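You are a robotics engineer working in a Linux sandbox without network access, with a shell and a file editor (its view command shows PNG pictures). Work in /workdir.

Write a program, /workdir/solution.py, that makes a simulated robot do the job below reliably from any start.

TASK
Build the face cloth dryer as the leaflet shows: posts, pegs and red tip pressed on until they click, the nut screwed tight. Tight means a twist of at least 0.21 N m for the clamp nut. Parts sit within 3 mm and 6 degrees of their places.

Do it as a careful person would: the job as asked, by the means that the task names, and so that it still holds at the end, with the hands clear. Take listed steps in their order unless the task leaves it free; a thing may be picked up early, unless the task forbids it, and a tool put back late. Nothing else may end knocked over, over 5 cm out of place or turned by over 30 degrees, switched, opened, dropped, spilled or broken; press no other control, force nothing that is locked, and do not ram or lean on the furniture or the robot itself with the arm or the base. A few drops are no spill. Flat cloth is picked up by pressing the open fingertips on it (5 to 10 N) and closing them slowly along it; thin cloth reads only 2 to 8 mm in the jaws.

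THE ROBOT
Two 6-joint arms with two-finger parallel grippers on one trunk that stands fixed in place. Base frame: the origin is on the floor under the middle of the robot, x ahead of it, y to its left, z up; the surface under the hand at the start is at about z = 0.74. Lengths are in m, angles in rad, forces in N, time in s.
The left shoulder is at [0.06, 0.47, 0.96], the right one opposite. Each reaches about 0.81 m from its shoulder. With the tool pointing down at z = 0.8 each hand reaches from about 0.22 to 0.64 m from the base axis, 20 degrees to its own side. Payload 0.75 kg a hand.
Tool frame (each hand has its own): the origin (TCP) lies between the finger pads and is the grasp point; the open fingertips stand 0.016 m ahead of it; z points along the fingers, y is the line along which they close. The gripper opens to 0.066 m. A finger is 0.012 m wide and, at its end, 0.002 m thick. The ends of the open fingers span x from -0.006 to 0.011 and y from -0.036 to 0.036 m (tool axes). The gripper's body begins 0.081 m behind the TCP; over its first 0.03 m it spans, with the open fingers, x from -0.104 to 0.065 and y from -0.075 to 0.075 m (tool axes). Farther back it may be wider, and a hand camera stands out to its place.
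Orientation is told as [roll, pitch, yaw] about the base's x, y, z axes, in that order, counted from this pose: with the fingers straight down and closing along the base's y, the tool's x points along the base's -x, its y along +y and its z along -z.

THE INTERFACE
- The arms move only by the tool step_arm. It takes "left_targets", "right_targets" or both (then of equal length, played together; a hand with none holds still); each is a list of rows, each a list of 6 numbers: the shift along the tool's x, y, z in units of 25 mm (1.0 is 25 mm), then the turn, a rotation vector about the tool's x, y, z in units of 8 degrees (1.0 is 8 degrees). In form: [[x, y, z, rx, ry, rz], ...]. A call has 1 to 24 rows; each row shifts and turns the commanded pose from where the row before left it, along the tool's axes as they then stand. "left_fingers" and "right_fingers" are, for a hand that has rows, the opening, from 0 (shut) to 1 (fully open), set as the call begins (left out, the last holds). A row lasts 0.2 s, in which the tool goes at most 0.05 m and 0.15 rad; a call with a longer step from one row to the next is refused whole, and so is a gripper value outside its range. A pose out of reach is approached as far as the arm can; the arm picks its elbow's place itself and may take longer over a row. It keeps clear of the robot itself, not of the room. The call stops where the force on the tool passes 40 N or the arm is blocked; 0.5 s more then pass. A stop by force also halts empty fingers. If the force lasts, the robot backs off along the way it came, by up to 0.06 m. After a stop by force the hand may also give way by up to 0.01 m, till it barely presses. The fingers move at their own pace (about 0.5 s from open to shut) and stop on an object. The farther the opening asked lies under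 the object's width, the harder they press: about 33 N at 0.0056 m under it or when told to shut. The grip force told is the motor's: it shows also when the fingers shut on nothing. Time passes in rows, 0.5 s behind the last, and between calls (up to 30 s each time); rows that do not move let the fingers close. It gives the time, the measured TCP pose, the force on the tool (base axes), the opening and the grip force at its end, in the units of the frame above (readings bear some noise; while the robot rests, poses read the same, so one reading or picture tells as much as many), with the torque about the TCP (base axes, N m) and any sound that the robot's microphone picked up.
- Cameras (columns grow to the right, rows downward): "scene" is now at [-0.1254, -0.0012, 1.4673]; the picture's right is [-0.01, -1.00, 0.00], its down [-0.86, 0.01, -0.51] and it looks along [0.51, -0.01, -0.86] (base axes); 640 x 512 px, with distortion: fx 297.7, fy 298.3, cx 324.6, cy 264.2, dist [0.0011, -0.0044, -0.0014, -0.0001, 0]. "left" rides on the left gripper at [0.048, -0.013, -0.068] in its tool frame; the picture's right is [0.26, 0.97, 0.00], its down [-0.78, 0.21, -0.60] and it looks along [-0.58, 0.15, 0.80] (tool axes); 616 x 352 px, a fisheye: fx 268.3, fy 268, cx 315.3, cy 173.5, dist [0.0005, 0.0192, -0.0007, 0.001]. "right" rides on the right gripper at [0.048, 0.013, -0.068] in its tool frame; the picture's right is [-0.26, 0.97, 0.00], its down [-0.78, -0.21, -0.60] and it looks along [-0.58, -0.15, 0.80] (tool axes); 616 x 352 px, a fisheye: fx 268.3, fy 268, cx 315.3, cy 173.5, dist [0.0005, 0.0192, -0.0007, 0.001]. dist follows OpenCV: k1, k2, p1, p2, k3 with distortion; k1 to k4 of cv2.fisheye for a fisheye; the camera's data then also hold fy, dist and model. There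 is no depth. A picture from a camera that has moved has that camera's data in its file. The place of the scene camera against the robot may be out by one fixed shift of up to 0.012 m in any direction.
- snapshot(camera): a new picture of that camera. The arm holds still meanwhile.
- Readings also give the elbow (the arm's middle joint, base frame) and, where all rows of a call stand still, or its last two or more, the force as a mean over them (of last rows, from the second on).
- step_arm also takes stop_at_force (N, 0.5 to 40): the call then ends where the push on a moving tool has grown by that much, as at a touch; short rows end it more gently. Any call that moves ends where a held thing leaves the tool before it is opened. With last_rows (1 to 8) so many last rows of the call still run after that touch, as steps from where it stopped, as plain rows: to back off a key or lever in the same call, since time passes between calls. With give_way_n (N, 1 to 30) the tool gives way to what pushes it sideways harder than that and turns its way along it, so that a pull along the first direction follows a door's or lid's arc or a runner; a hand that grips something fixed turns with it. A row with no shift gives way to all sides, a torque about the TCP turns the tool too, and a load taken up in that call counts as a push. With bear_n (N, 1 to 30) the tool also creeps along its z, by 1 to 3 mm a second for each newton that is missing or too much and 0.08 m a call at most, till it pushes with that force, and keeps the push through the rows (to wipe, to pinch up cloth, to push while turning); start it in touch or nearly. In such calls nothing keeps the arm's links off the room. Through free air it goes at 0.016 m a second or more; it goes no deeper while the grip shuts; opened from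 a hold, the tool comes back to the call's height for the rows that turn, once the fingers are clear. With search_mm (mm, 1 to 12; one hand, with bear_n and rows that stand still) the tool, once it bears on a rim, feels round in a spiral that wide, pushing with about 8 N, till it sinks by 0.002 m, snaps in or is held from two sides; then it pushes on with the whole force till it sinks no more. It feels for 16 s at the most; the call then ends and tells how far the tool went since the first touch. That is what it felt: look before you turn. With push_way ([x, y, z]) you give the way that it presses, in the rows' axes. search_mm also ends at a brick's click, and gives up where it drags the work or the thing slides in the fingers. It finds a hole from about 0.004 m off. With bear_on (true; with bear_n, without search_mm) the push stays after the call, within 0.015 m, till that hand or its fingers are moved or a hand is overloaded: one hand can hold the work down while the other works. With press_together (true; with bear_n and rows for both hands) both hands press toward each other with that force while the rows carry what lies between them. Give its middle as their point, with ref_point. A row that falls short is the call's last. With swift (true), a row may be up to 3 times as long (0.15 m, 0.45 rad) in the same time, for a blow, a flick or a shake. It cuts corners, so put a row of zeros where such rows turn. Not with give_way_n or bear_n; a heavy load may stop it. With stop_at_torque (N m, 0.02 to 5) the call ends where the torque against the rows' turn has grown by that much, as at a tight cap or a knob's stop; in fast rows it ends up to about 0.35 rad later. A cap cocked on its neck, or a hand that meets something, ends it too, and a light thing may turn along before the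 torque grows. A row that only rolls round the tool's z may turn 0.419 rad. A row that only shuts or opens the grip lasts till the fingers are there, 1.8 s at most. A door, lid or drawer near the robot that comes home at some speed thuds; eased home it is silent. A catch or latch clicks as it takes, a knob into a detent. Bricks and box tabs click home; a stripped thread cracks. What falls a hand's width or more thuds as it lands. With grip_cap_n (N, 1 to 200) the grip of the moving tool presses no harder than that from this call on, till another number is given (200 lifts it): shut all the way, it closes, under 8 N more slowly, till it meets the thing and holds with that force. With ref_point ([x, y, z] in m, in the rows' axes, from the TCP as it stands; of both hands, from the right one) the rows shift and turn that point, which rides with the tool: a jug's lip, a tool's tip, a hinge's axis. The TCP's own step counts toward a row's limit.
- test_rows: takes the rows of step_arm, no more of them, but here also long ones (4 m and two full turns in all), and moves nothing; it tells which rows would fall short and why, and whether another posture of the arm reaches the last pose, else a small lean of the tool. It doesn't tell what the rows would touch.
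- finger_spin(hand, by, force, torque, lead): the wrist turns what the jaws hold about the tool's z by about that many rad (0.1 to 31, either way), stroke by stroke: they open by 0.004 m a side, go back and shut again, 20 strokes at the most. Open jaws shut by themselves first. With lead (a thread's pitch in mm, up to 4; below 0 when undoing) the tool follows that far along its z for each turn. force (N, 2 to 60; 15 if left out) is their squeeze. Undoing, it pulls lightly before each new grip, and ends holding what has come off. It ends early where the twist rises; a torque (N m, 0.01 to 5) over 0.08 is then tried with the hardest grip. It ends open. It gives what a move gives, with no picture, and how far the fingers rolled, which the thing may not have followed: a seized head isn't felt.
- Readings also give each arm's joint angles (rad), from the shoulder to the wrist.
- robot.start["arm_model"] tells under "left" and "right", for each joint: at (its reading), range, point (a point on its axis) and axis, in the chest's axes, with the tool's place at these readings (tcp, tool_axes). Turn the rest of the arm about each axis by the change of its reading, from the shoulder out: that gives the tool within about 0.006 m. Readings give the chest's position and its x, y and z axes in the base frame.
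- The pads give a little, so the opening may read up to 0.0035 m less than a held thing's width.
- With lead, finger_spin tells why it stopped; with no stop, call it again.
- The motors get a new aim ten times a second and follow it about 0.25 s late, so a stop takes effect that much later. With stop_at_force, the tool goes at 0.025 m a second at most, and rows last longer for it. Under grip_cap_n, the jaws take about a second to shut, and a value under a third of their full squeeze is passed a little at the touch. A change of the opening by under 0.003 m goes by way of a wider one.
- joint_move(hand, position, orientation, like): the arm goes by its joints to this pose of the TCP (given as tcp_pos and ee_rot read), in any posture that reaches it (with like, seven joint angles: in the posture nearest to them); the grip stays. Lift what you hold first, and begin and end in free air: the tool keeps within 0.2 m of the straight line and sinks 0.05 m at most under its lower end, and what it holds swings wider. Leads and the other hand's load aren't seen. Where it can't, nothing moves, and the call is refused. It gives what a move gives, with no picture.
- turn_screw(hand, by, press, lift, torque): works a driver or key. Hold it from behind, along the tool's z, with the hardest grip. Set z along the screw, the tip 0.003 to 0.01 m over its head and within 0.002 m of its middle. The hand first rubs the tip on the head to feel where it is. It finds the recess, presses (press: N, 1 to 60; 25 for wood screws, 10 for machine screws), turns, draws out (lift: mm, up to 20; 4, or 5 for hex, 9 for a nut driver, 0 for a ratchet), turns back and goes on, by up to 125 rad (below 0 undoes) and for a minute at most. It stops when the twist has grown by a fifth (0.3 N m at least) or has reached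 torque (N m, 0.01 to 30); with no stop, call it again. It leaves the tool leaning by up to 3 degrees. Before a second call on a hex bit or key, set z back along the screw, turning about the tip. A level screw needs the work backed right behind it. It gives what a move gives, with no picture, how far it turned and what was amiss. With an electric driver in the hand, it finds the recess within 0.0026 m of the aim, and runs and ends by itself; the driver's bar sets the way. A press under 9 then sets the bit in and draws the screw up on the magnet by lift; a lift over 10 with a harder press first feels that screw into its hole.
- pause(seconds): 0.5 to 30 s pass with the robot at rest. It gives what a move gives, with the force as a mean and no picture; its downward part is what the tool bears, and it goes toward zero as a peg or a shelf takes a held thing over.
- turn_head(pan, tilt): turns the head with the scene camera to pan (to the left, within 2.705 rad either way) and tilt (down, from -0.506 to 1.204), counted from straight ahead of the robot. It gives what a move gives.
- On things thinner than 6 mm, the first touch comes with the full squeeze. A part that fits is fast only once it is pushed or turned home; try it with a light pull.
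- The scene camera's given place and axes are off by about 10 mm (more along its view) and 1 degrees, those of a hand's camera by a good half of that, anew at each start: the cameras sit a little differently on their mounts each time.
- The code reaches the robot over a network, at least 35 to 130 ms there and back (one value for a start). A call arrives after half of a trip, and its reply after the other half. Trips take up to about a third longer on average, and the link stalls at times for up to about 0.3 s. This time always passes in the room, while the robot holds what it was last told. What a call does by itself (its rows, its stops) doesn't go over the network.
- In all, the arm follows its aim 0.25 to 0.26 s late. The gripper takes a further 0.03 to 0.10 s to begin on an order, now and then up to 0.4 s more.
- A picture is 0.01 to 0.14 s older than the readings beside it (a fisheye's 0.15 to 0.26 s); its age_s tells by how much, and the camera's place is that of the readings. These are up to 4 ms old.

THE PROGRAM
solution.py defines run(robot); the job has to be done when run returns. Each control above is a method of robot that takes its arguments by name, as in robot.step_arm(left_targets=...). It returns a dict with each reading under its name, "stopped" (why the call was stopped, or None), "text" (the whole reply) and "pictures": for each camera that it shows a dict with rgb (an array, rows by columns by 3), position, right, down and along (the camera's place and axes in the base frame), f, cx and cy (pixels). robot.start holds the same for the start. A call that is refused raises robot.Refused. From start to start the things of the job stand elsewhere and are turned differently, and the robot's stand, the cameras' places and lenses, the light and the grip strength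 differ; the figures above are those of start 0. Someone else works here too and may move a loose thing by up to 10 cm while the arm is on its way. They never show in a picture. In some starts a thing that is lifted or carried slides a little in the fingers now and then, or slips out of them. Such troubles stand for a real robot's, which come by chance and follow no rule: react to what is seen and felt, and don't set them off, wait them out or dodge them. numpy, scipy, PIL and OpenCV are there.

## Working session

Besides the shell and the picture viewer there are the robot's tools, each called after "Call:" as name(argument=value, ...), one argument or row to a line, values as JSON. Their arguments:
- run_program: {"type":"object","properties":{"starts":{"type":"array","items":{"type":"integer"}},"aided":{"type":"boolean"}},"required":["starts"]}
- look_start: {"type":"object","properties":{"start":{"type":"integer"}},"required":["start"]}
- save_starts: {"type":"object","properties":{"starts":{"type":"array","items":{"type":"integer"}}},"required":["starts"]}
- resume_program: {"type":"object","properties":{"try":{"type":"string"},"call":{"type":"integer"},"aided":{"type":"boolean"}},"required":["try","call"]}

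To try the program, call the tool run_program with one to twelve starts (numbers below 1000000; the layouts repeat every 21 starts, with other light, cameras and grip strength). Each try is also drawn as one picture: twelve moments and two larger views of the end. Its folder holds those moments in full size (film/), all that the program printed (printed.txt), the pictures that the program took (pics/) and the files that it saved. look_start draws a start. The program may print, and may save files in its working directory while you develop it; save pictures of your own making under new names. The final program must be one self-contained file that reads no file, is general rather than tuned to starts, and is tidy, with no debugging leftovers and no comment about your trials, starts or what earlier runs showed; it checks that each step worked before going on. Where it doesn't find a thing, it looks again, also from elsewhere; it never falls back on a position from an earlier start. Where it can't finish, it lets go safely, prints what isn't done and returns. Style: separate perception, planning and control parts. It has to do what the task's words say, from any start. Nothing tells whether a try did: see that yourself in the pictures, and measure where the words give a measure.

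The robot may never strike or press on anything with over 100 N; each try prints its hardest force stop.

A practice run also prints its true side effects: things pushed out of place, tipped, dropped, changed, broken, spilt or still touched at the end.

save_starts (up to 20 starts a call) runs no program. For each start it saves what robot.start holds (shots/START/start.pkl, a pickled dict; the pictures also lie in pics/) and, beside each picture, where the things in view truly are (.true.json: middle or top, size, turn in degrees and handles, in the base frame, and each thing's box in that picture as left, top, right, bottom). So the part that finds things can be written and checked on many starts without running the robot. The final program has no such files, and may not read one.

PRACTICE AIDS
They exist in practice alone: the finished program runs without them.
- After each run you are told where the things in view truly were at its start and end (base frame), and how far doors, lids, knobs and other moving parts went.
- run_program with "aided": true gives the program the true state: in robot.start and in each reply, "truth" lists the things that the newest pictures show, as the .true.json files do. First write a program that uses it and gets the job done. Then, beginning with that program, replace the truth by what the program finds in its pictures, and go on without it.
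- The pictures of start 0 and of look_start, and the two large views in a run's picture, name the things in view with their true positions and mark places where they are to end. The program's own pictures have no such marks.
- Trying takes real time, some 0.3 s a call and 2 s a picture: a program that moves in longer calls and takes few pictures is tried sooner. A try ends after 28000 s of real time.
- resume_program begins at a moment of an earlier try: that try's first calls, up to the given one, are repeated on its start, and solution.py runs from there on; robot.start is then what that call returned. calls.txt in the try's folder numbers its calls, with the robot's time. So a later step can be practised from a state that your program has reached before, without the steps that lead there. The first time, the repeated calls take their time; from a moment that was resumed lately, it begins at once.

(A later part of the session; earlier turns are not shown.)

```bash
cd /workdir/dev; for s in 16 17 18 34; do echo == $s; grep -n "STROKE\|regrip\|nut\|twist\|slow" ../runs/031_start$s/notes.txt | grep -v CHECK | cut -d: -f2- | sed 's/  */ /g; s/\[ /[/g' | cut -c1-150; done
```

```text
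== 16
[125 261s 58c] tidy nut [0.408 0.128 0.755] later inf
[129 272s 59c] look nut 0.87 [0.3 -0.2 -0.4 -2. 1.5 -2.8]
[134 278s 59c] grip nut right miss [-0.2 -1.3 -0.2] width 30.2/31.0
[933 1626s 187c] pick nut 0.24 right [[inf, 0.22]]
[938 1636s 187c] look nut 0.81 [2.7 1.6 -0.3 1. 3.2 2.3]
[941 1641s 187c] grip nut right miss [-0.4 0.3 -1.1] width 30.7/31.0
[965 1681s 189c] STROKE None 2.0958231898483417 [-1.9 0. 6.9 -7.5 -0.7 -161.1] [0.08, 0.28, 0.05]
[975 1693s 190c] regrip [1.1 0.6 1.3 1. -0.4 0. ] 30.5
[977 1697s 190c] STROKE None 2.13866190998049 [0.4 3.2 5.9 -0.4 -0.7 -45.3] [-0.04, 0.11, 0.04]
[983 1704s 190c] !! the nut is not seen on its thread
[987 1707s 191c] RESULT nut clicks 0 [0.4 -0. 6. 0.8 -0.6 -45.2]
[994 1728s 191c] !! the fingers are blocked on their way to the nut
[998 1730s 191c] RESULT nut clicks 0 [0. -0.3 6.1 -0.4 -1.1 -45.3]
[1005 1742s 191c] grip nut right miss [-0.5 -1.1 3. ] width 30.4/31.0
[1007 1744s 191c] STROKE None 2.1862602776357036 [-0.2 1.5 6.2 -0.3 -1. -49. ] [0.23, -0.3, 0.05]
[1017 1755s 192c] regrip [-1.2 0.1 0.7 0.3 0.3 0. ] 31.4
[1019 1760s 192c] STROKE None 2.1946307283777933 [-0.8 0.7 5.9 0.7 -2.2 62.9] [0.2, -0.13, 0.02]
[1027 1770s 192c] regrip [-0.2 0.3 -0.9 -0. 0.6 -0. ] 31.4
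[1029 1775s 192c] STROKE None 2.1863233885326125 [-1. 1.5 4.1 2.3 0.5 172.8] [-0.12, 0.37, 0.06]
[1037 1785s 193c] regrip [0. 0. 0.8 -0.2 0.2 0.1] 30.3
[1039 1790s 193c] STROKE None 2.239271738714716 [-0.5 -0.2 2.3 -0.2 -1.1 -80.7] [-0.32, 0.16, 0.04]
[1047 1800s 194c] regrip [-0.9 -0.5 0.4 -0.7 0.2 -0. ] 31.6
[1049 1806s 194c] STROKE None 2.2351837425612926 [-1.1 -1.7 1.6 -1.7 0.1 22.2] [0.25, -0.16, 0.06]
[1059 1818s 195c] regrip [-0.3 0.2 0.1 -0.5 0.6 -0.5] 30.7
[1061 1823s 195c] STROKE None 2.2437112854733208 [-0.9 -0. 1. -1.3 1.3 123.7] [0.14, -0.1, 0.03]
[1067 1831s 195c] regrip [-0.1 0.1 -0.6 -0.4 0.6 -0. ] 31.2
[1069 1836s 195c] STROKE None 2.2403685834356954 [-1.1 0.7 -0. -0.6 -1. -137.1] [0.07, 0.11, 0.08]
[1079 1848s 196c] regrip [0.2 0.9 0. 0.4 0.3 0. ] 30.8
[1081 1852s 196c] STROKE None 2.1791945709677485 [-0.3 1.5 -1.4 -1.2 0.3 -31.2] [0.04, -0.03, 0.16]
[1088 1861s 197c] regrip [-0.2 -0.9 0.7 -0. 0.7 0. ] 31.6
[1091 1866s 197c] !! the nut slipped out of the right hand
[1096 1869s 197c] RESULT nut clicks 0 [0.3 0.2 -0.4 0. -0.6 0.8]
[1100 1878s 197c] grip nut right miss [0.6 0.1 0.4] width 29.9/31.0
[1102 1880s 197c] STROKE stopped in row 2 (right hand): the torque grew by the amount asked; the commanded pose is now the measured one -2.70703419273
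[1107 1890s 197c] twist 0.018 -2.4271910444571434
[1108 1892s 197c] twist 0.318 -2.4145601632471156
[1114 1896s 198c] RESULT nut clicks 0 [-0.1 0.2 -0.7 0.2 0.6 -22.8]
== 17
[108 233s 54c] tidy nut [0.398 0.194 0.754] later inf
[112 238s 55c] look nut 0.88 [-0.4 -0.1 0.6 0.6 -0.2 0. ]
[117 244s 55c] grip nut left miss [0.9 0.3 -0.2] width 30.8/31.0
[642 1022s 141c] pick nut 0.54 left [[0.54, inf]]
[645 1028s 141c] look nut 0.74 [-0.1 1. -0.7 0.1 2.9 1. ]
[650 1034s 141c] grip nut left miss [-0.5 1. -0.6] width 30.8/31.0
[669 1070s 143c] STROKE None 1.9470146010560578 [0.8 0.6 5.8 3.8 1.3 -117.1] [0.28, 0.16, 0.04]
[679 1081s 143c] regrip [-0.8 -0.6 -1.4 -0. -0.2 -0.1] 31.2
[681 1085s 143c] STROKE None 2.043744097832397 [0.2 0.6 5.9 0.7 2.4 10.5] [-0.32, -0.09, 0.02]
[690 1095s 144c] regrip [0.7 0.5 0.7 0.4 0.3 -0. ] 30.8
[692 1099s 144c] STROKE None 2.1003477269926405 [1.7 0.3 4.9 1.1 1.1 131.1] [-0.11, -0.2, 0.08]
[702 1110s 145c] regrip [0.7 -0.9 -0.5 1.1 0.3 -0.1] 30.3
[704 1114s 145c] STROKE None 2.0965775693118323 [1.9 0.2 4.4 0.3 4.5 -111.8] [-0.1, -0.12, 0.04]
[714 1125s 145c] regrip [-0.3 -0.2 -1.5 0.6 -0.4 -0.1] 30.6
[716 1129s 145c] STROKE None 2.0455200230738573 [0.5 -0.4 3.3 -0.5 2.6 8. ] [0.2, -0.04, 0.06]
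[726 1140s 146c] regrip [-0.8 -1. -2.6 -0.2 -0.6 -0.1] 30.6
[728 1144s 146c] STROKE None 2.0438788023660264 [0.3 -1.2 2.3 -0.9 -0.4 134.1] [0.24, 0.18, 0.03]
[737 1154s 147c] regrip [-0. 0.2 -0.1 -0.5 -0.2 -0.1] 31.2
[739 1158s 147c] STROKE None 2.0398807084498927 [0.8 1.2 1.6 -1.9 -0.6 -99.3] [-0.01, 0.01, 0.02]
[748 1168s 147c] regrip [0.2 0.5 1.7 -0.2 0. 0. ] 31.4
[750 1172s 147c] STROKE None 2.0981718798744087 [0.6 1. 1.1 -0.8 1.9 20.5] [-0.26, -0.02, 0.02]
[760 1182s 148c] regrip [0.6 0.2 -0.6 0.2 0.4 0. ] 31.2
[762 1187s 148c] STROKE None 2.1427576282668324 [1.2 0.4 0.1 0.2 1.2 139.3] [0.15, 0.06, 0.08]
[772 1198s 148c] regrip [-0. 0.7 1.8 -0.1 -0.1 0. ] 30.8
[774 1202s 148c] STROKE stopped in row 10 (left hand): the torque grew by the amount asked; the commanded pose is now the measured one 1.1948633944633
[778 1212s 148c] !! the nut slipped out of the left hand
[782 1215s 149c] RESULT nut clicks 0 [0.1 0.3 -0.1 -0.3 0.3 -0.7]
[785 1222s 149c] grip nut left miss [-0.3 -0.2 -0.6] width 30.2/31.0
[787 1224s 149c] STROKE stopped in row 2 (left hand): the torque grew by the amount asked; the commanded pose is now the measured one 0.38740997324577
[792 1231s 149c] twist -0.018 0.5217243490476955
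[793 1232s 149c] twist 0.381 0.5348496622422969
[799 1237s 150c] RESULT nut clicks 0 [-0.1 0.4 -0.5 -0.2 0.4 -13. ]
== 18
[44 82s 45c] tidy nut [0.386 0.392 0.747] later inf
[47 116s 51c] look nut 0.80 [1.4 0.4 -1. -0.2 4.1 -0.6]
[53 122s 51c] grip nut left miss [-0.4 0.2 -0.9] width 30.4/31.0
[62 136s 52c] tidy nut [0.303 0.013 0.747] later inf
[65 146s 53c] look nut 0.82 [-1.5 -0. -0.4 -2.6 0.8 -1.7]
[72 154s 53c] grip nut right miss [1.4 0.2 2.4] width 30.4/31.0
[701 1162s 178c] pick nut 0.35 right [[inf, 0.34]]
[705 1170s 178c] look nut 0.79 [-0.3 0.3 -0.4 1.2 0.5 -0.1]
[708 1174s 178c] grip nut right miss [0.4 -0.4 0.4] width 30.6/31.0
[732 1214s 179c] STROKE None 1.9981152184555728 [-1.9 -0.9 8. -7.2 -0.5 -111.8] [0.12, 0.05, 0.03]
[740 1224s 180c] regrip [-0.1 -0.1 1.1 -0. 0.6 0.1] 31.3
[742 1228s 180c] STROKE None 2.242722209392866 [-0.3 1.8 7.4 0. -2.9 5. ] [-0.18, 0.14, 0.02]
[752 1239s 181c] regrip [0.7 0.8 2.1 0.1 0.2 0.1] 30.5
[754 1244s 181c] STROKE None 2.1960368163067323 [-2.1 1.4 6.3 2.8 -0.8 110.6] [0.2, -0.17, 0.05]
[764 1254s 181c] regrip [-0.2 0.5 0.1 -0.2 -0.1 -0.1] 31.6
[766 1258s 181c] STROKE None 2.240422244477367 [-1.7 -0.2 5. -2.4 0.5 -144.5] [0.22, -0.24, 0.02]
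[773 1267s 182c] regrip [0.3 -0.3 1.1 -0.2 -0.4 -0.2] 30.6
[775 1271s 182c] STROKE None 2.239116645100026 [0.2 -0.6 3.9 0.2 0.1 -40.4] [0.23, -0.15, 0.11]
[785 1282s 183c] regrip [-1.9 -0.4 -4.1 -1.3 0.2 -0. ] 31.7
[787 1286s 183c] STROKE None 2.2465108028067706 [-0. -0.6 3.4 0.5 -1.2 61.3] [-0.2, 0.24, 0.07]
[797 1297s 183c] regrip [0.6 1.1 2.1 -0.1 -0.3 -0.1] 30.6
[799 1301s 183c] STROKE None 2.2399022749484727 [-1.9 0.9 1.8 1.8 -1.8 163.6] [0.17, -0.03, 0.07]
[809 1312s 184c] regrip [0.7 0.5 -0.2 0.1 -0. -0.2] 31.3
[811 1316s 184c] STROKE None 2.241453606962551 [-1.6 0.6 0.7 -1.1 2.1 -93.7] [-0.11, 0.09, 0.04]
[819 1325s 185c] regrip [-0.6 -0.5 0.1 -0.3 0.6 -0. ] 30.8
[821 1330s 185c] STROKE None 2.293831286600485 [-0.5 -0.4 0. -0.3 0.8 3.2] [0.1, 0.01, 0.02]
[828 1338s 185c] regrip [0.2 0.4 0.5 -0.1 0.5 0.3] 31.0
[831 1345s 185c] !! the nut slipped out of the right hand
[836 1348s 186c] RESULT nut clicks 0 [0.2 -0.1 0.2 0.6 -0.5 0.5]
[844 1370s 186c] !! the fingers are blocked on their way to the nut
[848 1373s 186c] RESULT nut clicks 0 [-0. 0.1 0.1 0.4 -0.3 0.6]
[852 1381s 186c] grip nut right miss [0. -1.4 -0.5] width 30.6/31.0
[854 1382s 186c] STROKE stopped in row 2 (right hand): the torque grew by the amount asked; the commanded pose is now the measured one -2.054851355961
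[859 1391s 186c] twist 0.012 -1.7507329593435634
[860 1392s 186c] twist 0.434 -1.7426920795288083
[866 1397s 187c] RESULT nut clicks 0 [0.1 -0. -0. 0.6 -0.5 -28.6]
== 34
[590 952s 152c] pick nut 0.37 left [[0.36, inf]]
[595 961s 153c] look nut 0.80 [0.2 -0.2 -0.7 0.5 1.3 -0.2]
[598 965s 153c] grip nut left miss [0.7 -0.2 -0.7] width 29.9/31.0
[619 1005s 154c] STROKE None 2.094779972080013 [-2.3 -0.6 6. -4.9 -0.7 -117.2] [0.19, -0.03, 0.06]
[627 1015s 155c] regrip [0.1 -0.7 1.2 0.2 0.1 -0. ] 30.8
[629 1019s 155c] STROKE None 2.2400015014647416 [-0.7 0.9 6. -1.2 -2.7 -7.9] [-0.02, 0.11, 0.04]
[637 1028s 156c] regrip [0.6 -0.1 1.7 0.3 -0.1 -0.1] 31.3
[639 1032s 156c] STROKE None 2.190292111685613 [-1.4 0.6 5.3 0.6 -0.6 95.6] [0.25, 0.2, 0.07]
[649 1043s 156c] regrip [0.5 0. 0. -0.2 0.1 -0.1] 30.6
[651 1048s 156c] STROKE None 2.2442014270264483 [-1.6 0. 4.1 -0.2 0.4 -160. ] [0.31, 0.09, 0.05]
[660 1058s 157c] regrip [0.8 -0.4 0.3 -0. 0.1 -0.1] 31.1
[662 1062s 157c] STROKE None 2.2385585687665706 [-1.6 0.3 2.9 0.4 -0.3 -56.8] [-0.26, -0.25, 0.08]
[672 1072s 158c] regrip [-0.2 0.9 -0.8 0.7 0.4 0. ] 30.6
[674 1077s 158c] STROKE None 2.296881895149655 [0.1 -1.3 2. -1.2 -1. 43.4] [-0.15, 0.06, 0.08]
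[682 1086s 159c] regrip [-0. -0.6 -0.1 0.1 0.1 -0.1] 30.6
[684 1090s 159c] STROKE None 2.2443043712865016 [-0.8 0.3 1.5 -0.3 -0.5 143. ] [-0.26, -0.2, 0.05]
[694 1100s 159c] regrip [0.1 -1.1 -2. -0.2 0.5 -0. ] 31.3
[696 1105s 159c] STROKE None 2.2477190507970928 [0.1 -0.1 0.5 0.8 0.7 -112.6] [-0.09, -0.2, 0.03]
[704 1114s 160c] regrip [-0.3 1.7 -0.3 0.5 0.2 0.2] 30.5
[706 1119s 160c] STROKE None 2.2860157258137908 [-0.1 -1.6 -0.1 -1.2 0.9 -11.5] [0.08, 0.23, 0.13]
[716 1130s 161c] regrip [-0.1 -0. -0.6 0.6 0.1 -0. ] 31.0
[718 1132s 161c] STROKE stopped in row 4 (left hand): the torque grew by the amount asked; the commanded pose is now the measured one -1.3323564413569
[723 1142s 161c] twist 0.019 -0.9908758604756644
[724 1143s 161c] twist 0.320 -0.9799761001823014
[730 1148s 161c] RESULT nut clicks 0 [0.1 0.1 -0.8 0.7 -0.3 -87.6]
```

```bash
cd /workdir/dev; cat t92.py; grep -n "site\|foot" ../runs/031_start22/notes.txt | cut -c1-120; python t92.py 031_start22 813 850
```

```text
from fv import *
d=rundir(sys.argv[1]); L=load(d)
for n in range(int(sys.argv[2]),int(sys.argv[3])+1):
    name,k,rep=L[n]; h=k.get('hand') or k.get('camera') or ('left' if 'left_targets' in k else 'right')
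    if name=='snapshot' or h=='scene': continue
    print(n,name,h,'t=%.1f'%rep['time'],np.delete(rep[h+'_joint angles'],2),rep[h+'_tcp_pos'],'F',rep[h+'_force'],'op',rep[h+'_opening'],(rep['stopped'] or '')[:30],rep.get('heard') or '')
2:[48 91s 43c] site [0.341 0.062 0.74 ] from [0.546 0.009 0.74 ] [0.495, 0.602]
13:[91 215s 57c]   look foot 0.92 [  0.1   0.4  -0.3   0.2  -0.5 -12.5]
14:[91 215s 57c] site [0.341 0.062 0.74 ] from [0.546 0.009 0.74 ] [0.495, 0.602]
15:[94 218s 57c]   look foot 0.92 [ 0.2  0.1  0.2 -0.  -0.   0.1]
16:[97 222s 57c]   grip foot left miss [-0.4  0.7 -0.2] width 28.7/29.2
17:[114 243s 57c]   foot 0.91 [0.351 0.072 0.739]
18:[114 243s 57c] site [0.351 0.072 0.739] from [0.351 0.072 0.739] [0.493, 0.615]
19:[114 243s 64c] CHECK foot
813 joint_move left t=1333.9 [ 0.962  0.531  0.848 -0.049  1.778  2.152] [0.3508, 0.0702, 1.0462] F [-3.2, 5.1, -1.0] op 0.0466  
814 joint_move left t=1334.7 [ 0.962  0.532  0.843 -0.049  1.782  2.152] [0.3508, 0.07, 1.047] F [-0.5, 1.1, -2.7] op 0.0466  
815 step_arm left t=1336.4 [ 0.962  0.532  0.834 -0.045  1.791  2.152] [0.3502, 0.0701, 1.0498] F [3.9, -6.6, 2.3] op 0.0312  
816 step_arm left t=1337.4 [ 0.962  0.532  0.834 -0.045  1.791  2.152] [0.3502, 0.0701, 1.0498] F [3.5, -4.8, 2.2] op 0.0312  
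817 step_arm left t=1341.7 [ 0.944  0.527  0.838 -0.056  1.785 -2.086] [0.3589, 0.0762, 1.0515] F [1.1, 2.4, -4.8] op 0.0197  
818 step_arm left t=1342.7 [ 0.963  0.527  0.838 -0.052  1.785 -2.096] [0.35, 0.0698, 1.0514] F [4.3, -5.4, 1.7] op 0.0398  
819 step_arm left t=1343.6 [ 0.963  0.527  0.838 -0.052  1.785 -2.096] [0.35, 0.0699, 1.0513] F [2.9, -5.7, 2.9] op 0.0398  
820 step_arm left t=1345.2 [ 0.965  0.623  0.532 -0.056  2.    -2.103] [0.3501, 0.0686, 1.0905] F [-9.6, 14.6, -9.9] op 0.0398  
823 step_arm left t=1351.6 [ 0.965  0.471  0.901 -0.056  1.724  0.278] [0.3492, 0.0711, 1.0604] F [11.1, -14.9, 5.8] op 0.0398  
824 step_arm left t=1352.4 [ 0.967  0.469  0.902 -0.056  1.723  0.279] [0.3489, 0.0714, 1.0606] F [10.2, -15.7, 5.5] op 0.0398  
825 step_arm left t=1353.9 [ 0.965  0.461  0.96  -0.056  1.676  0.279] [0.349, 0.0712, 1.0478] F [10.3, -14.8, 5.0] op 0.0398  
826 joint_move left t=1354.7 [ 0.963  0.461  0.956 -0.054  1.681  0.278] [0.3493, 0.0721, 1.0488] F [-1.1, 1.3, -3.4] op 0.0398  
827 step_arm left t=1355.8 [ 0.963  0.461  0.956 -0.054  1.679  0.276] [0.3494, 0.0719, 1.0489] F [2.8, -4.7, 2.0] op 0.0311  
828 step_arm left t=1356.8 [ 0.965  0.459  0.958 -0.056  1.681  0.278] [0.349, 0.0721, 1.0489] F [8.2, -12.1, 5.6] op 0.0311  
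829 step_arm left t=1357.8 [ 0.965  0.457  0.962 -0.056  1.682  0.155] [0.3481, 0.073, 1.0488] F [1.9, -3.6, 6.0] op 0.0294 stopped in row 2 (left hand):  
830 step_arm left t=1358.7 [ 0.967  0.457  0.962 -0.058  1.682  0.161] [0.348, 0.073, 1.0488] F [1.8, -2.8, 5.1] op 0.0294  
831 joint_move left t=1359.5 [ 0.967  0.457  0.962 -0.058  1.686  0.162] [0.3475, 0.073, 1.0489] F [-1.7, 1.1, -0.3] op 0.0294  
832 step_arm left t=1367.0 [ 0.963  0.457  0.962 -0.059  1.689 -0.304] [0.3485, 0.0751, 1.0486] F [-0.3, -0.6, 0.8] op 0.0294  
833 step_arm left t=1372.4 [ 0.951  0.456  0.965 -0.063  1.689 -0.801] [0.3537, 0.0795, 1.0487] F [0.6, 1.2, 1.9] op 0.0261  
834 step_arm left t=1378.6 [ 0.941  0.457  0.962 -0.073  1.684 -1.344] [0.36, 0.0826, 1.0491] F [3.8, 3.2, -3.2] op 0.0169  
835 step_arm left t=1379.7 [ 0.967  0.457  0.962 -0.058  1.681 -1.342] [0.3482, 0.0724, 1.0492] F [3.0, -4.2, 3.3] op 0.0402  
836 step_arm left t=1380.5 [ 0.967  0.457  0.962 -0.058  1.681 -1.342] [0.3481, 0.0724, 1.0492] F [3.9, -5.0, 2.3] op 0.0402  
837 step_arm left t=1382.2 [ 0.969  0.503  0.75  -0.059  1.852 -1.347] [0.3461, 0.0736, 1.0889] F [-7.7, 11.6, -7.9] op 0.0402  
840 step_arm left t=1387.3 [ 0.967  0.475  0.883 -0.066  1.74   0.257] [0.3504, 0.0724, 1.0633] F [-0.8, 1.0, -3.6] op 0.0402  
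841 step_arm left t=1388.8 [ 0.967  0.475  0.929 -0.065  1.7    0.26 ] [0.351, 0.0713, 1.0507] F [9.2, -13.8, 5.5] op 0.0402  
842 step_arm left t=1389.8 [ 0.965  0.469  0.939 -0.063  1.689  0.26 ] [0.3511, 0.071, 1.0501] F [9.9, -14.6, 5.6] op 0.0304  
843 step_arm left t=1390.8 [ 0.965  0.468  0.941 -0.063  1.688  0.26 ] [0.3511, 0.071, 1.0501] F [3.4, -3.7, -0.3] op 0.0304  
844 step_arm left t=1391.8 [ 0.967  0.468  0.941 -0.063  1.7    0.22 ] [0.3495, 0.0732, 1.0504] F [-3.8, 4.3, 3.3] op 0.0253 stopped in row 2 (left hand):  
845 step_arm left t=1392.7 [ 0.967  0.468  0.941 -0.063  1.7    0.227] [0.3494, 0.073, 1.0505] F [-0.5, -0.1, 6.3] op 0.0251  
846 joint_move left t=1393.5 [ 0.967  0.468  0.941 -0.063  1.707  0.227] [0.3481, 0.0739, 1.0502] F [-3.2, 4.5, -0.1] op 0.0251  
847 step_arm left t=1399.6 [ 0.941  0.468  0.941 -0.08   1.712 -0.166] [0.3605, 0.0845, 1.0506] F [2.5, -3.2, 5.2] op 0.0 stopped in row 18 (left hand): 
848 step_arm left t=1400.6 [ 0.948  0.468  0.941 -0.08   1.717 -0.161] [0.3578, 0.0836, 1.0508] F [-2.9, 3.3, -1.6] op 0.04  
849 step_arm left t=1401.4 [ 0.948  0.468  0.941 -0.08   1.717 -0.161] [0.3579, 0.0835, 1.0508] F [-2.4, 2.9, -1.4] op 0.04  
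850 joint_move left t=1402.3 [ 0.946  0.468  0.941 -0.08   1.717 -0.161] [0.3583, 0.084, 1.0508] F [-1.3, 1.1, -0.7] op 0.04  
```

```bash
cd /workdir; cat src/c_shapes.py
```

```text
# ======================================================================
# Shapes of the parts, of their trays and of the gripper (in mm)
# ======================================================================

def foot_shape():
    s = Shape(1.5, symmetry=6)
    s.cylinder(14.87, 12, 36, 0.3)
    s.opening(hexagon(14.15), 36)
    s.solid([[*p, z] for radius, z in ((85, 0), (85, 8.7), (22, 12)) for p in regular(28, radius)])
    s.spacing = 4
    s.cylinder(85, 0, 8.7, 0.5, filled=False)
    return s.done()


def dish_shape():
    s = Shape(2, symmetry=0)
    s.cylinder(20.2, 5.6, 18)
    s.circle(15.5, 18, 1, hole=True)
    s.spacing = 4
    s.circle(66.5, 0, -1)
    s.circle(70, 18, 1)
    s.circle(67, 18, 1, hole=True)
    s.solid([[*p, z] for p in regular(28, 66.5) for z in (0, 5.6)])
    ring = regular(20, 1.0)
    for a, b in zip(ring, np.roll(ring, -1, 0)):
        s.solid([[*(p * r), z] for p in (a, b) for r, z in ((64.5, 0), (66.5, 0), (67.9, 18), (70, 18))])
    return s.done()


def coupler_shape():
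    s = Shape(1.2, symmetry=6)
    s.cylinder(18, 0, 4.8, 0.4)
    s.cylinder(13.5, 4.8, 38, 0.4)
    s.opening(hexagon(13.4), 38)
    s.opening(hexagon(12.3), 0, -1)
    return s.done()


def hub_shape():
    s = Shape(1.5, symmetry=6)
    s.cylinder(14, 20, 36)
    s.opening(hexagon(14.3), 36)
    for k in range(6):
        s.opening(rectangle(22.375, 33.625, -5.1, 5.1), 20, at=frame(rz(k * np.pi / 3)))
    s.spacing = 2.5
    s.cylinder(42, 0, 20)
    return s.done()


def cover_shape():
    s = Shape(1.5, symmetry=0)
    s.cylinder(18.3, 2.7, 16)
    s.circle(4.5, 16, 1, hole=True)
    s.spacing = 2.5
    s.cylinder(40, 0, 2.7)
    return s.done()


def nut_shape():
    s = Shape(1.2, symmetry=0)
    s.cylinder(15.5, 3.6, 13.2)
    s.cylinder(9.75, 0, 3.6, rims=(-1,))
    s.circle(4.2, 13.2, 1, hole=True)
    s.circle(4.8, 0, -1, hole=True)
    return s.done()


def tip_shape():
    s = Shape(1.0, symmetry=0)
    s.cylinder(8.5, 0, 15.4, 0.2)
    s.circle(4.7, 0, -1, hole=True)
    return s.done()


def arm_shape():
    """A bar with a tenon under its inner end and a pin on its outer end."""
    s = Shape(1.2, spine=frame(ry(np.pi / 2), np.array([47.3, 0, 4.85]) * MM))
    s.spigot(lambda inset: rectangle(inset - 5.425, 5.425 - inset, inset - 4.875, 4.875 - inset), 0, -15.9, 1.0, 1.0)
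    s.cylinder(3.3, 9.7, 20.6, 0.7, rims=(1,), at=shift(94.4))
    s.spacing = 2.5
    s.prism(rectangle(-5.2, 99.8, -4.3, 4.3), 0, 9.7, 0.2)
    return s.done()


def peg_shape():
    """A socket for the arm's pin, with two jaws beside it."""
    s = Shape(1.3, spine=shift(15.9 * MM, 0, -3.9 * MM))
    s.cylinder(7.5, 0, 13.7, 0.1)
    s.circle(3.9, 0, -1, hole=True)
    s.block(6, 11.9, -3, 3, 2, 11.7)
    s.spacing = 1.8
    for side in (1, -1):
        sections = ((-35.7, 0.2, 4.5), (-3.9, 2.0, 6.15), (27.9, 5.1, 7.8))
        s.loft([(z, rectangle(*sorted([side * a, side * b]), -5.15, 5.15)) for z, a, b in sections], at=shift(15.9))
    return s.done()


def short_post_shape():
    s = Shape(1.5, symmetry=6)
    s.spigot(lambda inset: hexagon(14 - 2 * inset), 22, 0, 1.5, 1.5)
    s.spigot(lambda inset: hexagon(12 - 2 * inset), 117, 133, 1.5, 1.5)
    s.spacing = 2.5
    s.prism(hexagon(19), 22, 117)
    return s.done()


def threaded_post_shape():
    s = Shape(1.5, symmetry=6)
    s.spigot(lambda inset: hexagon(13 - 2 * inset), 16, 0, 1.4, 1.4)
    s.spigot(lambda inset: hexagon(14 - 2 * inset), 91.6, 126, 1.4, 1.4)
    s.cylinder(3.9, 126, 162, 1, rims=(1,))
    s.spacing = 2.5
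    s.prism(hexagon(19), 16, 91.6)
    return s.done()


def rack_shape():
    s = Shape(3)
    for k in range(6):
        for y in (0, -186):
            s.prism(rectangle(-9.85, 9.85, -9.85, 9.85), 0, 15, at=shift(52 * k, y))
            s.opening(rectangle(-5.7, 5.7, -5.7, 5.7), 15, at=shift(52 * k, y))
        s.prism(rectangle(-7.8, 7.8, -2.8, 2.8), 0, 15, at=shift(52 * k, -85))
    s.spacing = 5
    s.prism(rectangle(-29, 288, -243.8, 23.9), -8, 0)
    return s.done()


def board_shape():
    s = Shape(3)
    for y in (0, -60):
        s.prism(rectangle(-11.8, 11.8, -11.8, 11.8), 0, 15, at=shift(0, y))
    s.spacing = 5
    s.prism(rectangle(-114, 205, -234.3, 34.8), -8, 0)
    return s.done()


def leaflet_shape():
    """A card folded like a tent, with the middle of its front's lower edge at the origin."""
    s = Shape(6)
    s.prism(np.array([[0, 0], [175, 0], [148, 260]]), -210.5, 210.5, at=frame(rx(np.pi / 2)))
    return s.done()


def slab_shape(*bounds):
    s = Shape(10)
    s.prism(rectangle(*bounds[:4]), *bounds[4:])
    return s.done()


def palm_shape():
    """All of the gripper behind the fingers: rail, camera, body and motor."""
    s = Shape(10)
    s.prism(rectangle(-30, 22, -77, 77), -100, -73)
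    s.block(20, 62, -23, 23, -93, -68)
    s.block(-40, 30, -32, 32, -200, -100)
    s.block(-115, -36, -24, 24, -142, -95)
    return s.done()


def finger_shape():
    """The finger on the tool's +y side, with its tip's inner face at y = 0."""
    s = Shape(1.0)
    s.loft([(-31, rectangle(-19.2, 17.6, 5, 22.8)), (16.6, rectangle(-1.6, 8.3, 0.07, 1.4))], rims=(1,))
    s.solid([[x, y, z] for z, xs, ys in ((-31, (-19.3, 17), (5, 22.8)), (-55, (-28, 20), (7, 29)),
                                         (-73, (-25, 20), (5, 32))) for x in xs for y in ys])
    bump = np.vstack([regular(12, 10.0) + [19, -48], [[17, -30]]])
    s.solid([[x, y, z] for x, z in bump for y in (6, 23 if z > -35 else 27.5)])
    return s.done()


FINGER = finger_shape()
FINGER_SKINS = FINGER.skins(3 * MM)
PALM = palm_shape()
LINK = slab_shape(-40, 40, -40, 40, -30, 330)


def finger_frames(opening):
    return shift(y=opening / 2), shift(y=-opening / 2) @ np.diag([1.0, -1, 1, 1])
```

```bash
cd /workdir/dev; python fv.py 031_start22 810 822 839 853 z=380 w=200 c=4 at=[0,0,8] g=.6; python t92.py 031_start16 1086 1110 | cut -c1-170; python t92.py 031_start17 772 794 | cut -c1-170
```

```text
1087 joint_move right t=1859.3 [ 0.764  0.422  1.014 -0.009  1.73  -2.253] [0.4001, -0.1459, 1.0497] F [0.5, -0.1, 0.6] op 0.0467  
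1088 step_arm right t=1861.2 [ 0.764  0.422  1.014 -0.005  1.726 -2.253] [0.4004, -0.1448, 1.0495] F [1.5, 0.2, 0.8] op 0.0316  
1089 step_arm right t=1862.2 [ 0.764  0.422  1.014 -0.005  1.726 -2.253] [0.4004, -0.1448, 1.0495] F [2.2, 1.9, 0.0] op 0.0316  
1090 step_arm right t=1864.4 [ 0.744  0.417  1.018 -0.01   1.733 -0.824] [0.4059, -0.155, 1.0513] F [-1.2, -1.3, 1.1] op 0.0214 stopped in row 5 (right hand): 
1091 step_arm right t=1865.5 [ 0.747  0.417  1.018 -0.014  1.733 -0.831] [0.4051, -0.154, 1.0515] F [-1.8, -1.8, -0.1] op 0.0404  
1092 step_arm right t=1866.3 [ 0.747  0.417  1.018 -0.014  1.733 -0.831] [0.4051, -0.1539, 1.0515] F [-1.8, -2.5, -0.1] op 0.0404  
1093 joint_move right t=1867.2 [ 0.747  0.417  1.018 -0.014  1.733 -0.827] [0.4051, -0.1539, 1.0515] F [1.3, 1.1, -0.1] op 0.0404  
1094 step_arm right t=1868.9 [ 0.747  0.461  0.808 -0.014  1.902 -0.834] [0.4044, -0.1544, 1.0919] F [-9.5, -8.8, -7.8] op 0.0404  
1097 step_arm right t=1874.9 [ 0.752  0.445  0.946  0.028  1.78  -2.833] [0.4014, -0.144, 1.0589] F [1.5, 1.0, 2.7] op 0.0404  
1098 joint_move right t=1875.7 [ 0.752  0.435  0.949  0.021  1.778 -2.829] [0.4013, -0.1455, 1.063] F [9.2, 9.2, 3.8] op 0.0404  
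1099 step_arm right t=1877.2 [ 0.752  0.433  0.998  0.023  1.738 -2.833] [0.4014, -0.1447, 1.0495] F [9.1, 8.2, 3.0] op 0.0404  
1100 step_arm right t=1878.2 [ 0.749  0.431  1.     0.026  1.737 -2.836] [0.4018, -0.1452, 1.0496] F [11.4, 10.2, 5.5] op 0.0299  
1101 step_arm right t=1879.3 [ 0.749  0.429  1.004  0.026  1.731 -2.838] [0.4019, -0.1451, 1.0497] F [3.8, 3.9, 2.8] op 0.0299  
1102 step_arm right t=1880.3 [ 0.749  0.429  1.004  0.024  1.731 -2.71 ] [0.4024, -0.1458, 1.0496] F [1.6, 2.0, 1.9] op 0.0299 stopped in row 2 (right hand): 
1103 step_arm right t=1881.2 [ 0.749  0.429  1.004  0.024  1.731 -2.716] [0.4024, -0.1458, 1.0496] F [1.7, 2.7, 2.7] op 0.03  
1104 joint_move right t=1882.1 [ 0.749  0.429  1.004  0.024  1.731 -2.716] [0.4024, -0.1457, 1.0496] F [1.5, 1.8, 0.5] op 0.03  
1105 step_arm right t=1888.1 [ 0.749  0.429  1.005  0.023  1.73  -2.431] [0.4024, -0.1456, 1.0496] F [4.6, 4.0, 4.2] op 0.03 stopped in row 15 (right hand) 
1106 joint_move right t=1889.0 [ 0.749  0.428  1.005  0.023  1.73  -2.431] [0.4025, -0.1457, 1.0496] F [1.3, 1.2, 0.2] op 0.03  
1107 step_arm right t=1890.2 [ 0.749  0.428  1.005  0.023  1.73  -2.431] [0.4025, -0.1457, 1.0496] F [2.0, 0.5, 1.0] op 0.03  
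1108 step_arm right t=1891.5 [ 0.749  0.428  1.005  0.021  1.73  -2.417] [0.4024, -0.1456, 1.0496] F [3.3, 2.3, 1.0] op 0.03  
1109 step_arm right t=1892.6 [ 0.749  0.428  1.005  0.021  1.728 -2.419] [0.4024, -0.1455, 1.0496] F [2.2, 1.1, 0.1] op 0.03  
1110 step_arm right t=1893.9 [ 0.749  0.428  1.005  0.021  1.728 -2.419] [0.4024, -0.1455, 1.0496] F [1.4, 1.0, 1.0] op 0.0401  
772 step_arm left t=1197.6 [0.965 0.531 0.841 0.002 1.798 2.147] [0.3399, 0.0659, 1.0483] F [2.3, -5.3, 1.6] op 0.0308  
773 step_arm left t=1198.6 [0.965 0.531 0.841 0.002 1.798 2.147] [0.3399, 0.0659, 1.0483] F [4.0, -7.2, 0.8] op 0.0308  
774 step_arm left t=1201.9 [ 0.953  0.525  0.852 -0.005  1.799 -1.194] [0.3445, 0.0721, 1.0481] F [1.9, -1.7, 2.7] op 0.0293 stopped in row 10 (left hand): 
775 step_arm left t=1202.7 [ 0.953  0.525  0.852 -0.005  1.799 -1.189] [0.3445, 0.0721, 1.048] F [3.4, -4.9, 5.3] op 0.0292  
776 joint_move left t=1203.4 [ 0.953  0.525  0.852 -0.007  1.801 -1.19 ] [0.3445, 0.0723, 1.0481] F [-2.7, 4.8, -0.4] op 0.0292  
777 step_arm left t=1210.1 [ 0.944  0.524  0.853 -0.01   1.794 -1.702] [0.3492, 0.0745, 1.0485] F [-1.1, 5.0, 0.5] op 0.0241  
778 step_arm left t=1212.3 [ 0.927  0.524  0.852 -0.019  1.792 -1.702] [0.3574, 0.0799, 1.0486] F [0.8, -1.7, 0.6] op 0.04  
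779 step_arm left t=1213.0 [ 0.927  0.524  0.853 -0.019  1.792 -1.702] [0.3574, 0.0799, 1.0486] F [1.1, -1.5, 0.8] op 0.04  
780 step_arm left t=1214.6 [ 0.927  0.609  0.572 -0.019  1.99  -1.702] [0.3577, 0.0786, 1.0863] F [-9.6, 13.2, -8.2] op 0.04  
783 step_arm left t=1219.3 [ 0.967  0.529  0.799 -0.002  1.838 -0.297] [0.3379, 0.0674, 1.0615] F [11.7, -15.3, 7.2] op 0.04  
784 step_arm left t=1220.7 [ 0.967  0.517  0.86  -0.003  1.791 -0.297] [0.3381, 0.0676, 1.0491] F [11.1, -15.8, 5.1] op 0.04  
785 step_arm left t=1221.6 [ 0.965  0.517  0.862 -0.005  1.791 -0.297] [0.3393, 0.0682, 1.0493] F [9.5, -12.7, 3.7] op 0.0302  
786 step_arm left t=1222.6 [ 0.965  0.517  0.862 -0.005  1.789 -0.297] [0.3393, 0.0683, 1.0493] F [9.9, -14.2, 7.1] op 0.0302  
787 step_arm left t=1223.5 [ 0.963  0.515  0.864 -0.003  1.789 -0.387] [0.3396, 0.0688, 1.0493] F [0.9, 0.1, 0.8] op 0.0302 stopped in row 2 (left hand):  
788 step_arm left t=1224.3 [ 0.963  0.515  0.864 -0.003  1.789 -0.382] [0.3396, 0.0688, 1.0493] F [1.3, -0.4, -0.5] op 0.0301  
789 joint_move left t=1225.1 [ 0.963  0.515  0.864 -0.003  1.789 -0.384] [0.3396, 0.0688, 1.0493] F [-3.1, 4.9, 0.3] op 0.0302  
790 step_arm left t=1229.1 [ 0.963  0.515  0.864 -0.003  1.787 -0.524] [0.3401, 0.0685, 1.0493] F [-0.2, -1.7, 0.2] op 0.0302 stopped in row 9 (left hand):  
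791 joint_move left t=1229.8 [ 0.963  0.515  0.864 -0.005  1.787 -0.524] [0.3402, 0.0686, 1.0493] F [-3.6, 3.7, -0.1] op 0.0302  
792 step_arm left t=1231.0 [ 0.963  0.515  0.864 -0.005  1.787 -0.524] [0.3402, 0.0686, 1.0493] F [-3.2, 4.2, 0.0] op 0.0302  
793 step_arm left t=1232.2 [ 0.963  0.515  0.864 -0.005  1.787 -0.536] [0.3403, 0.0687, 1.0493] F [1.7, -3.2, 1.0] op 0.0302  
794 step_arm left t=1233.1 [ 0.963  0.515  0.864 -0.005  1.787 -0.534] [0.3403, 0.0687, 1.0494] F [-3.4, 3.3, -0.6] op 0.0302  
```

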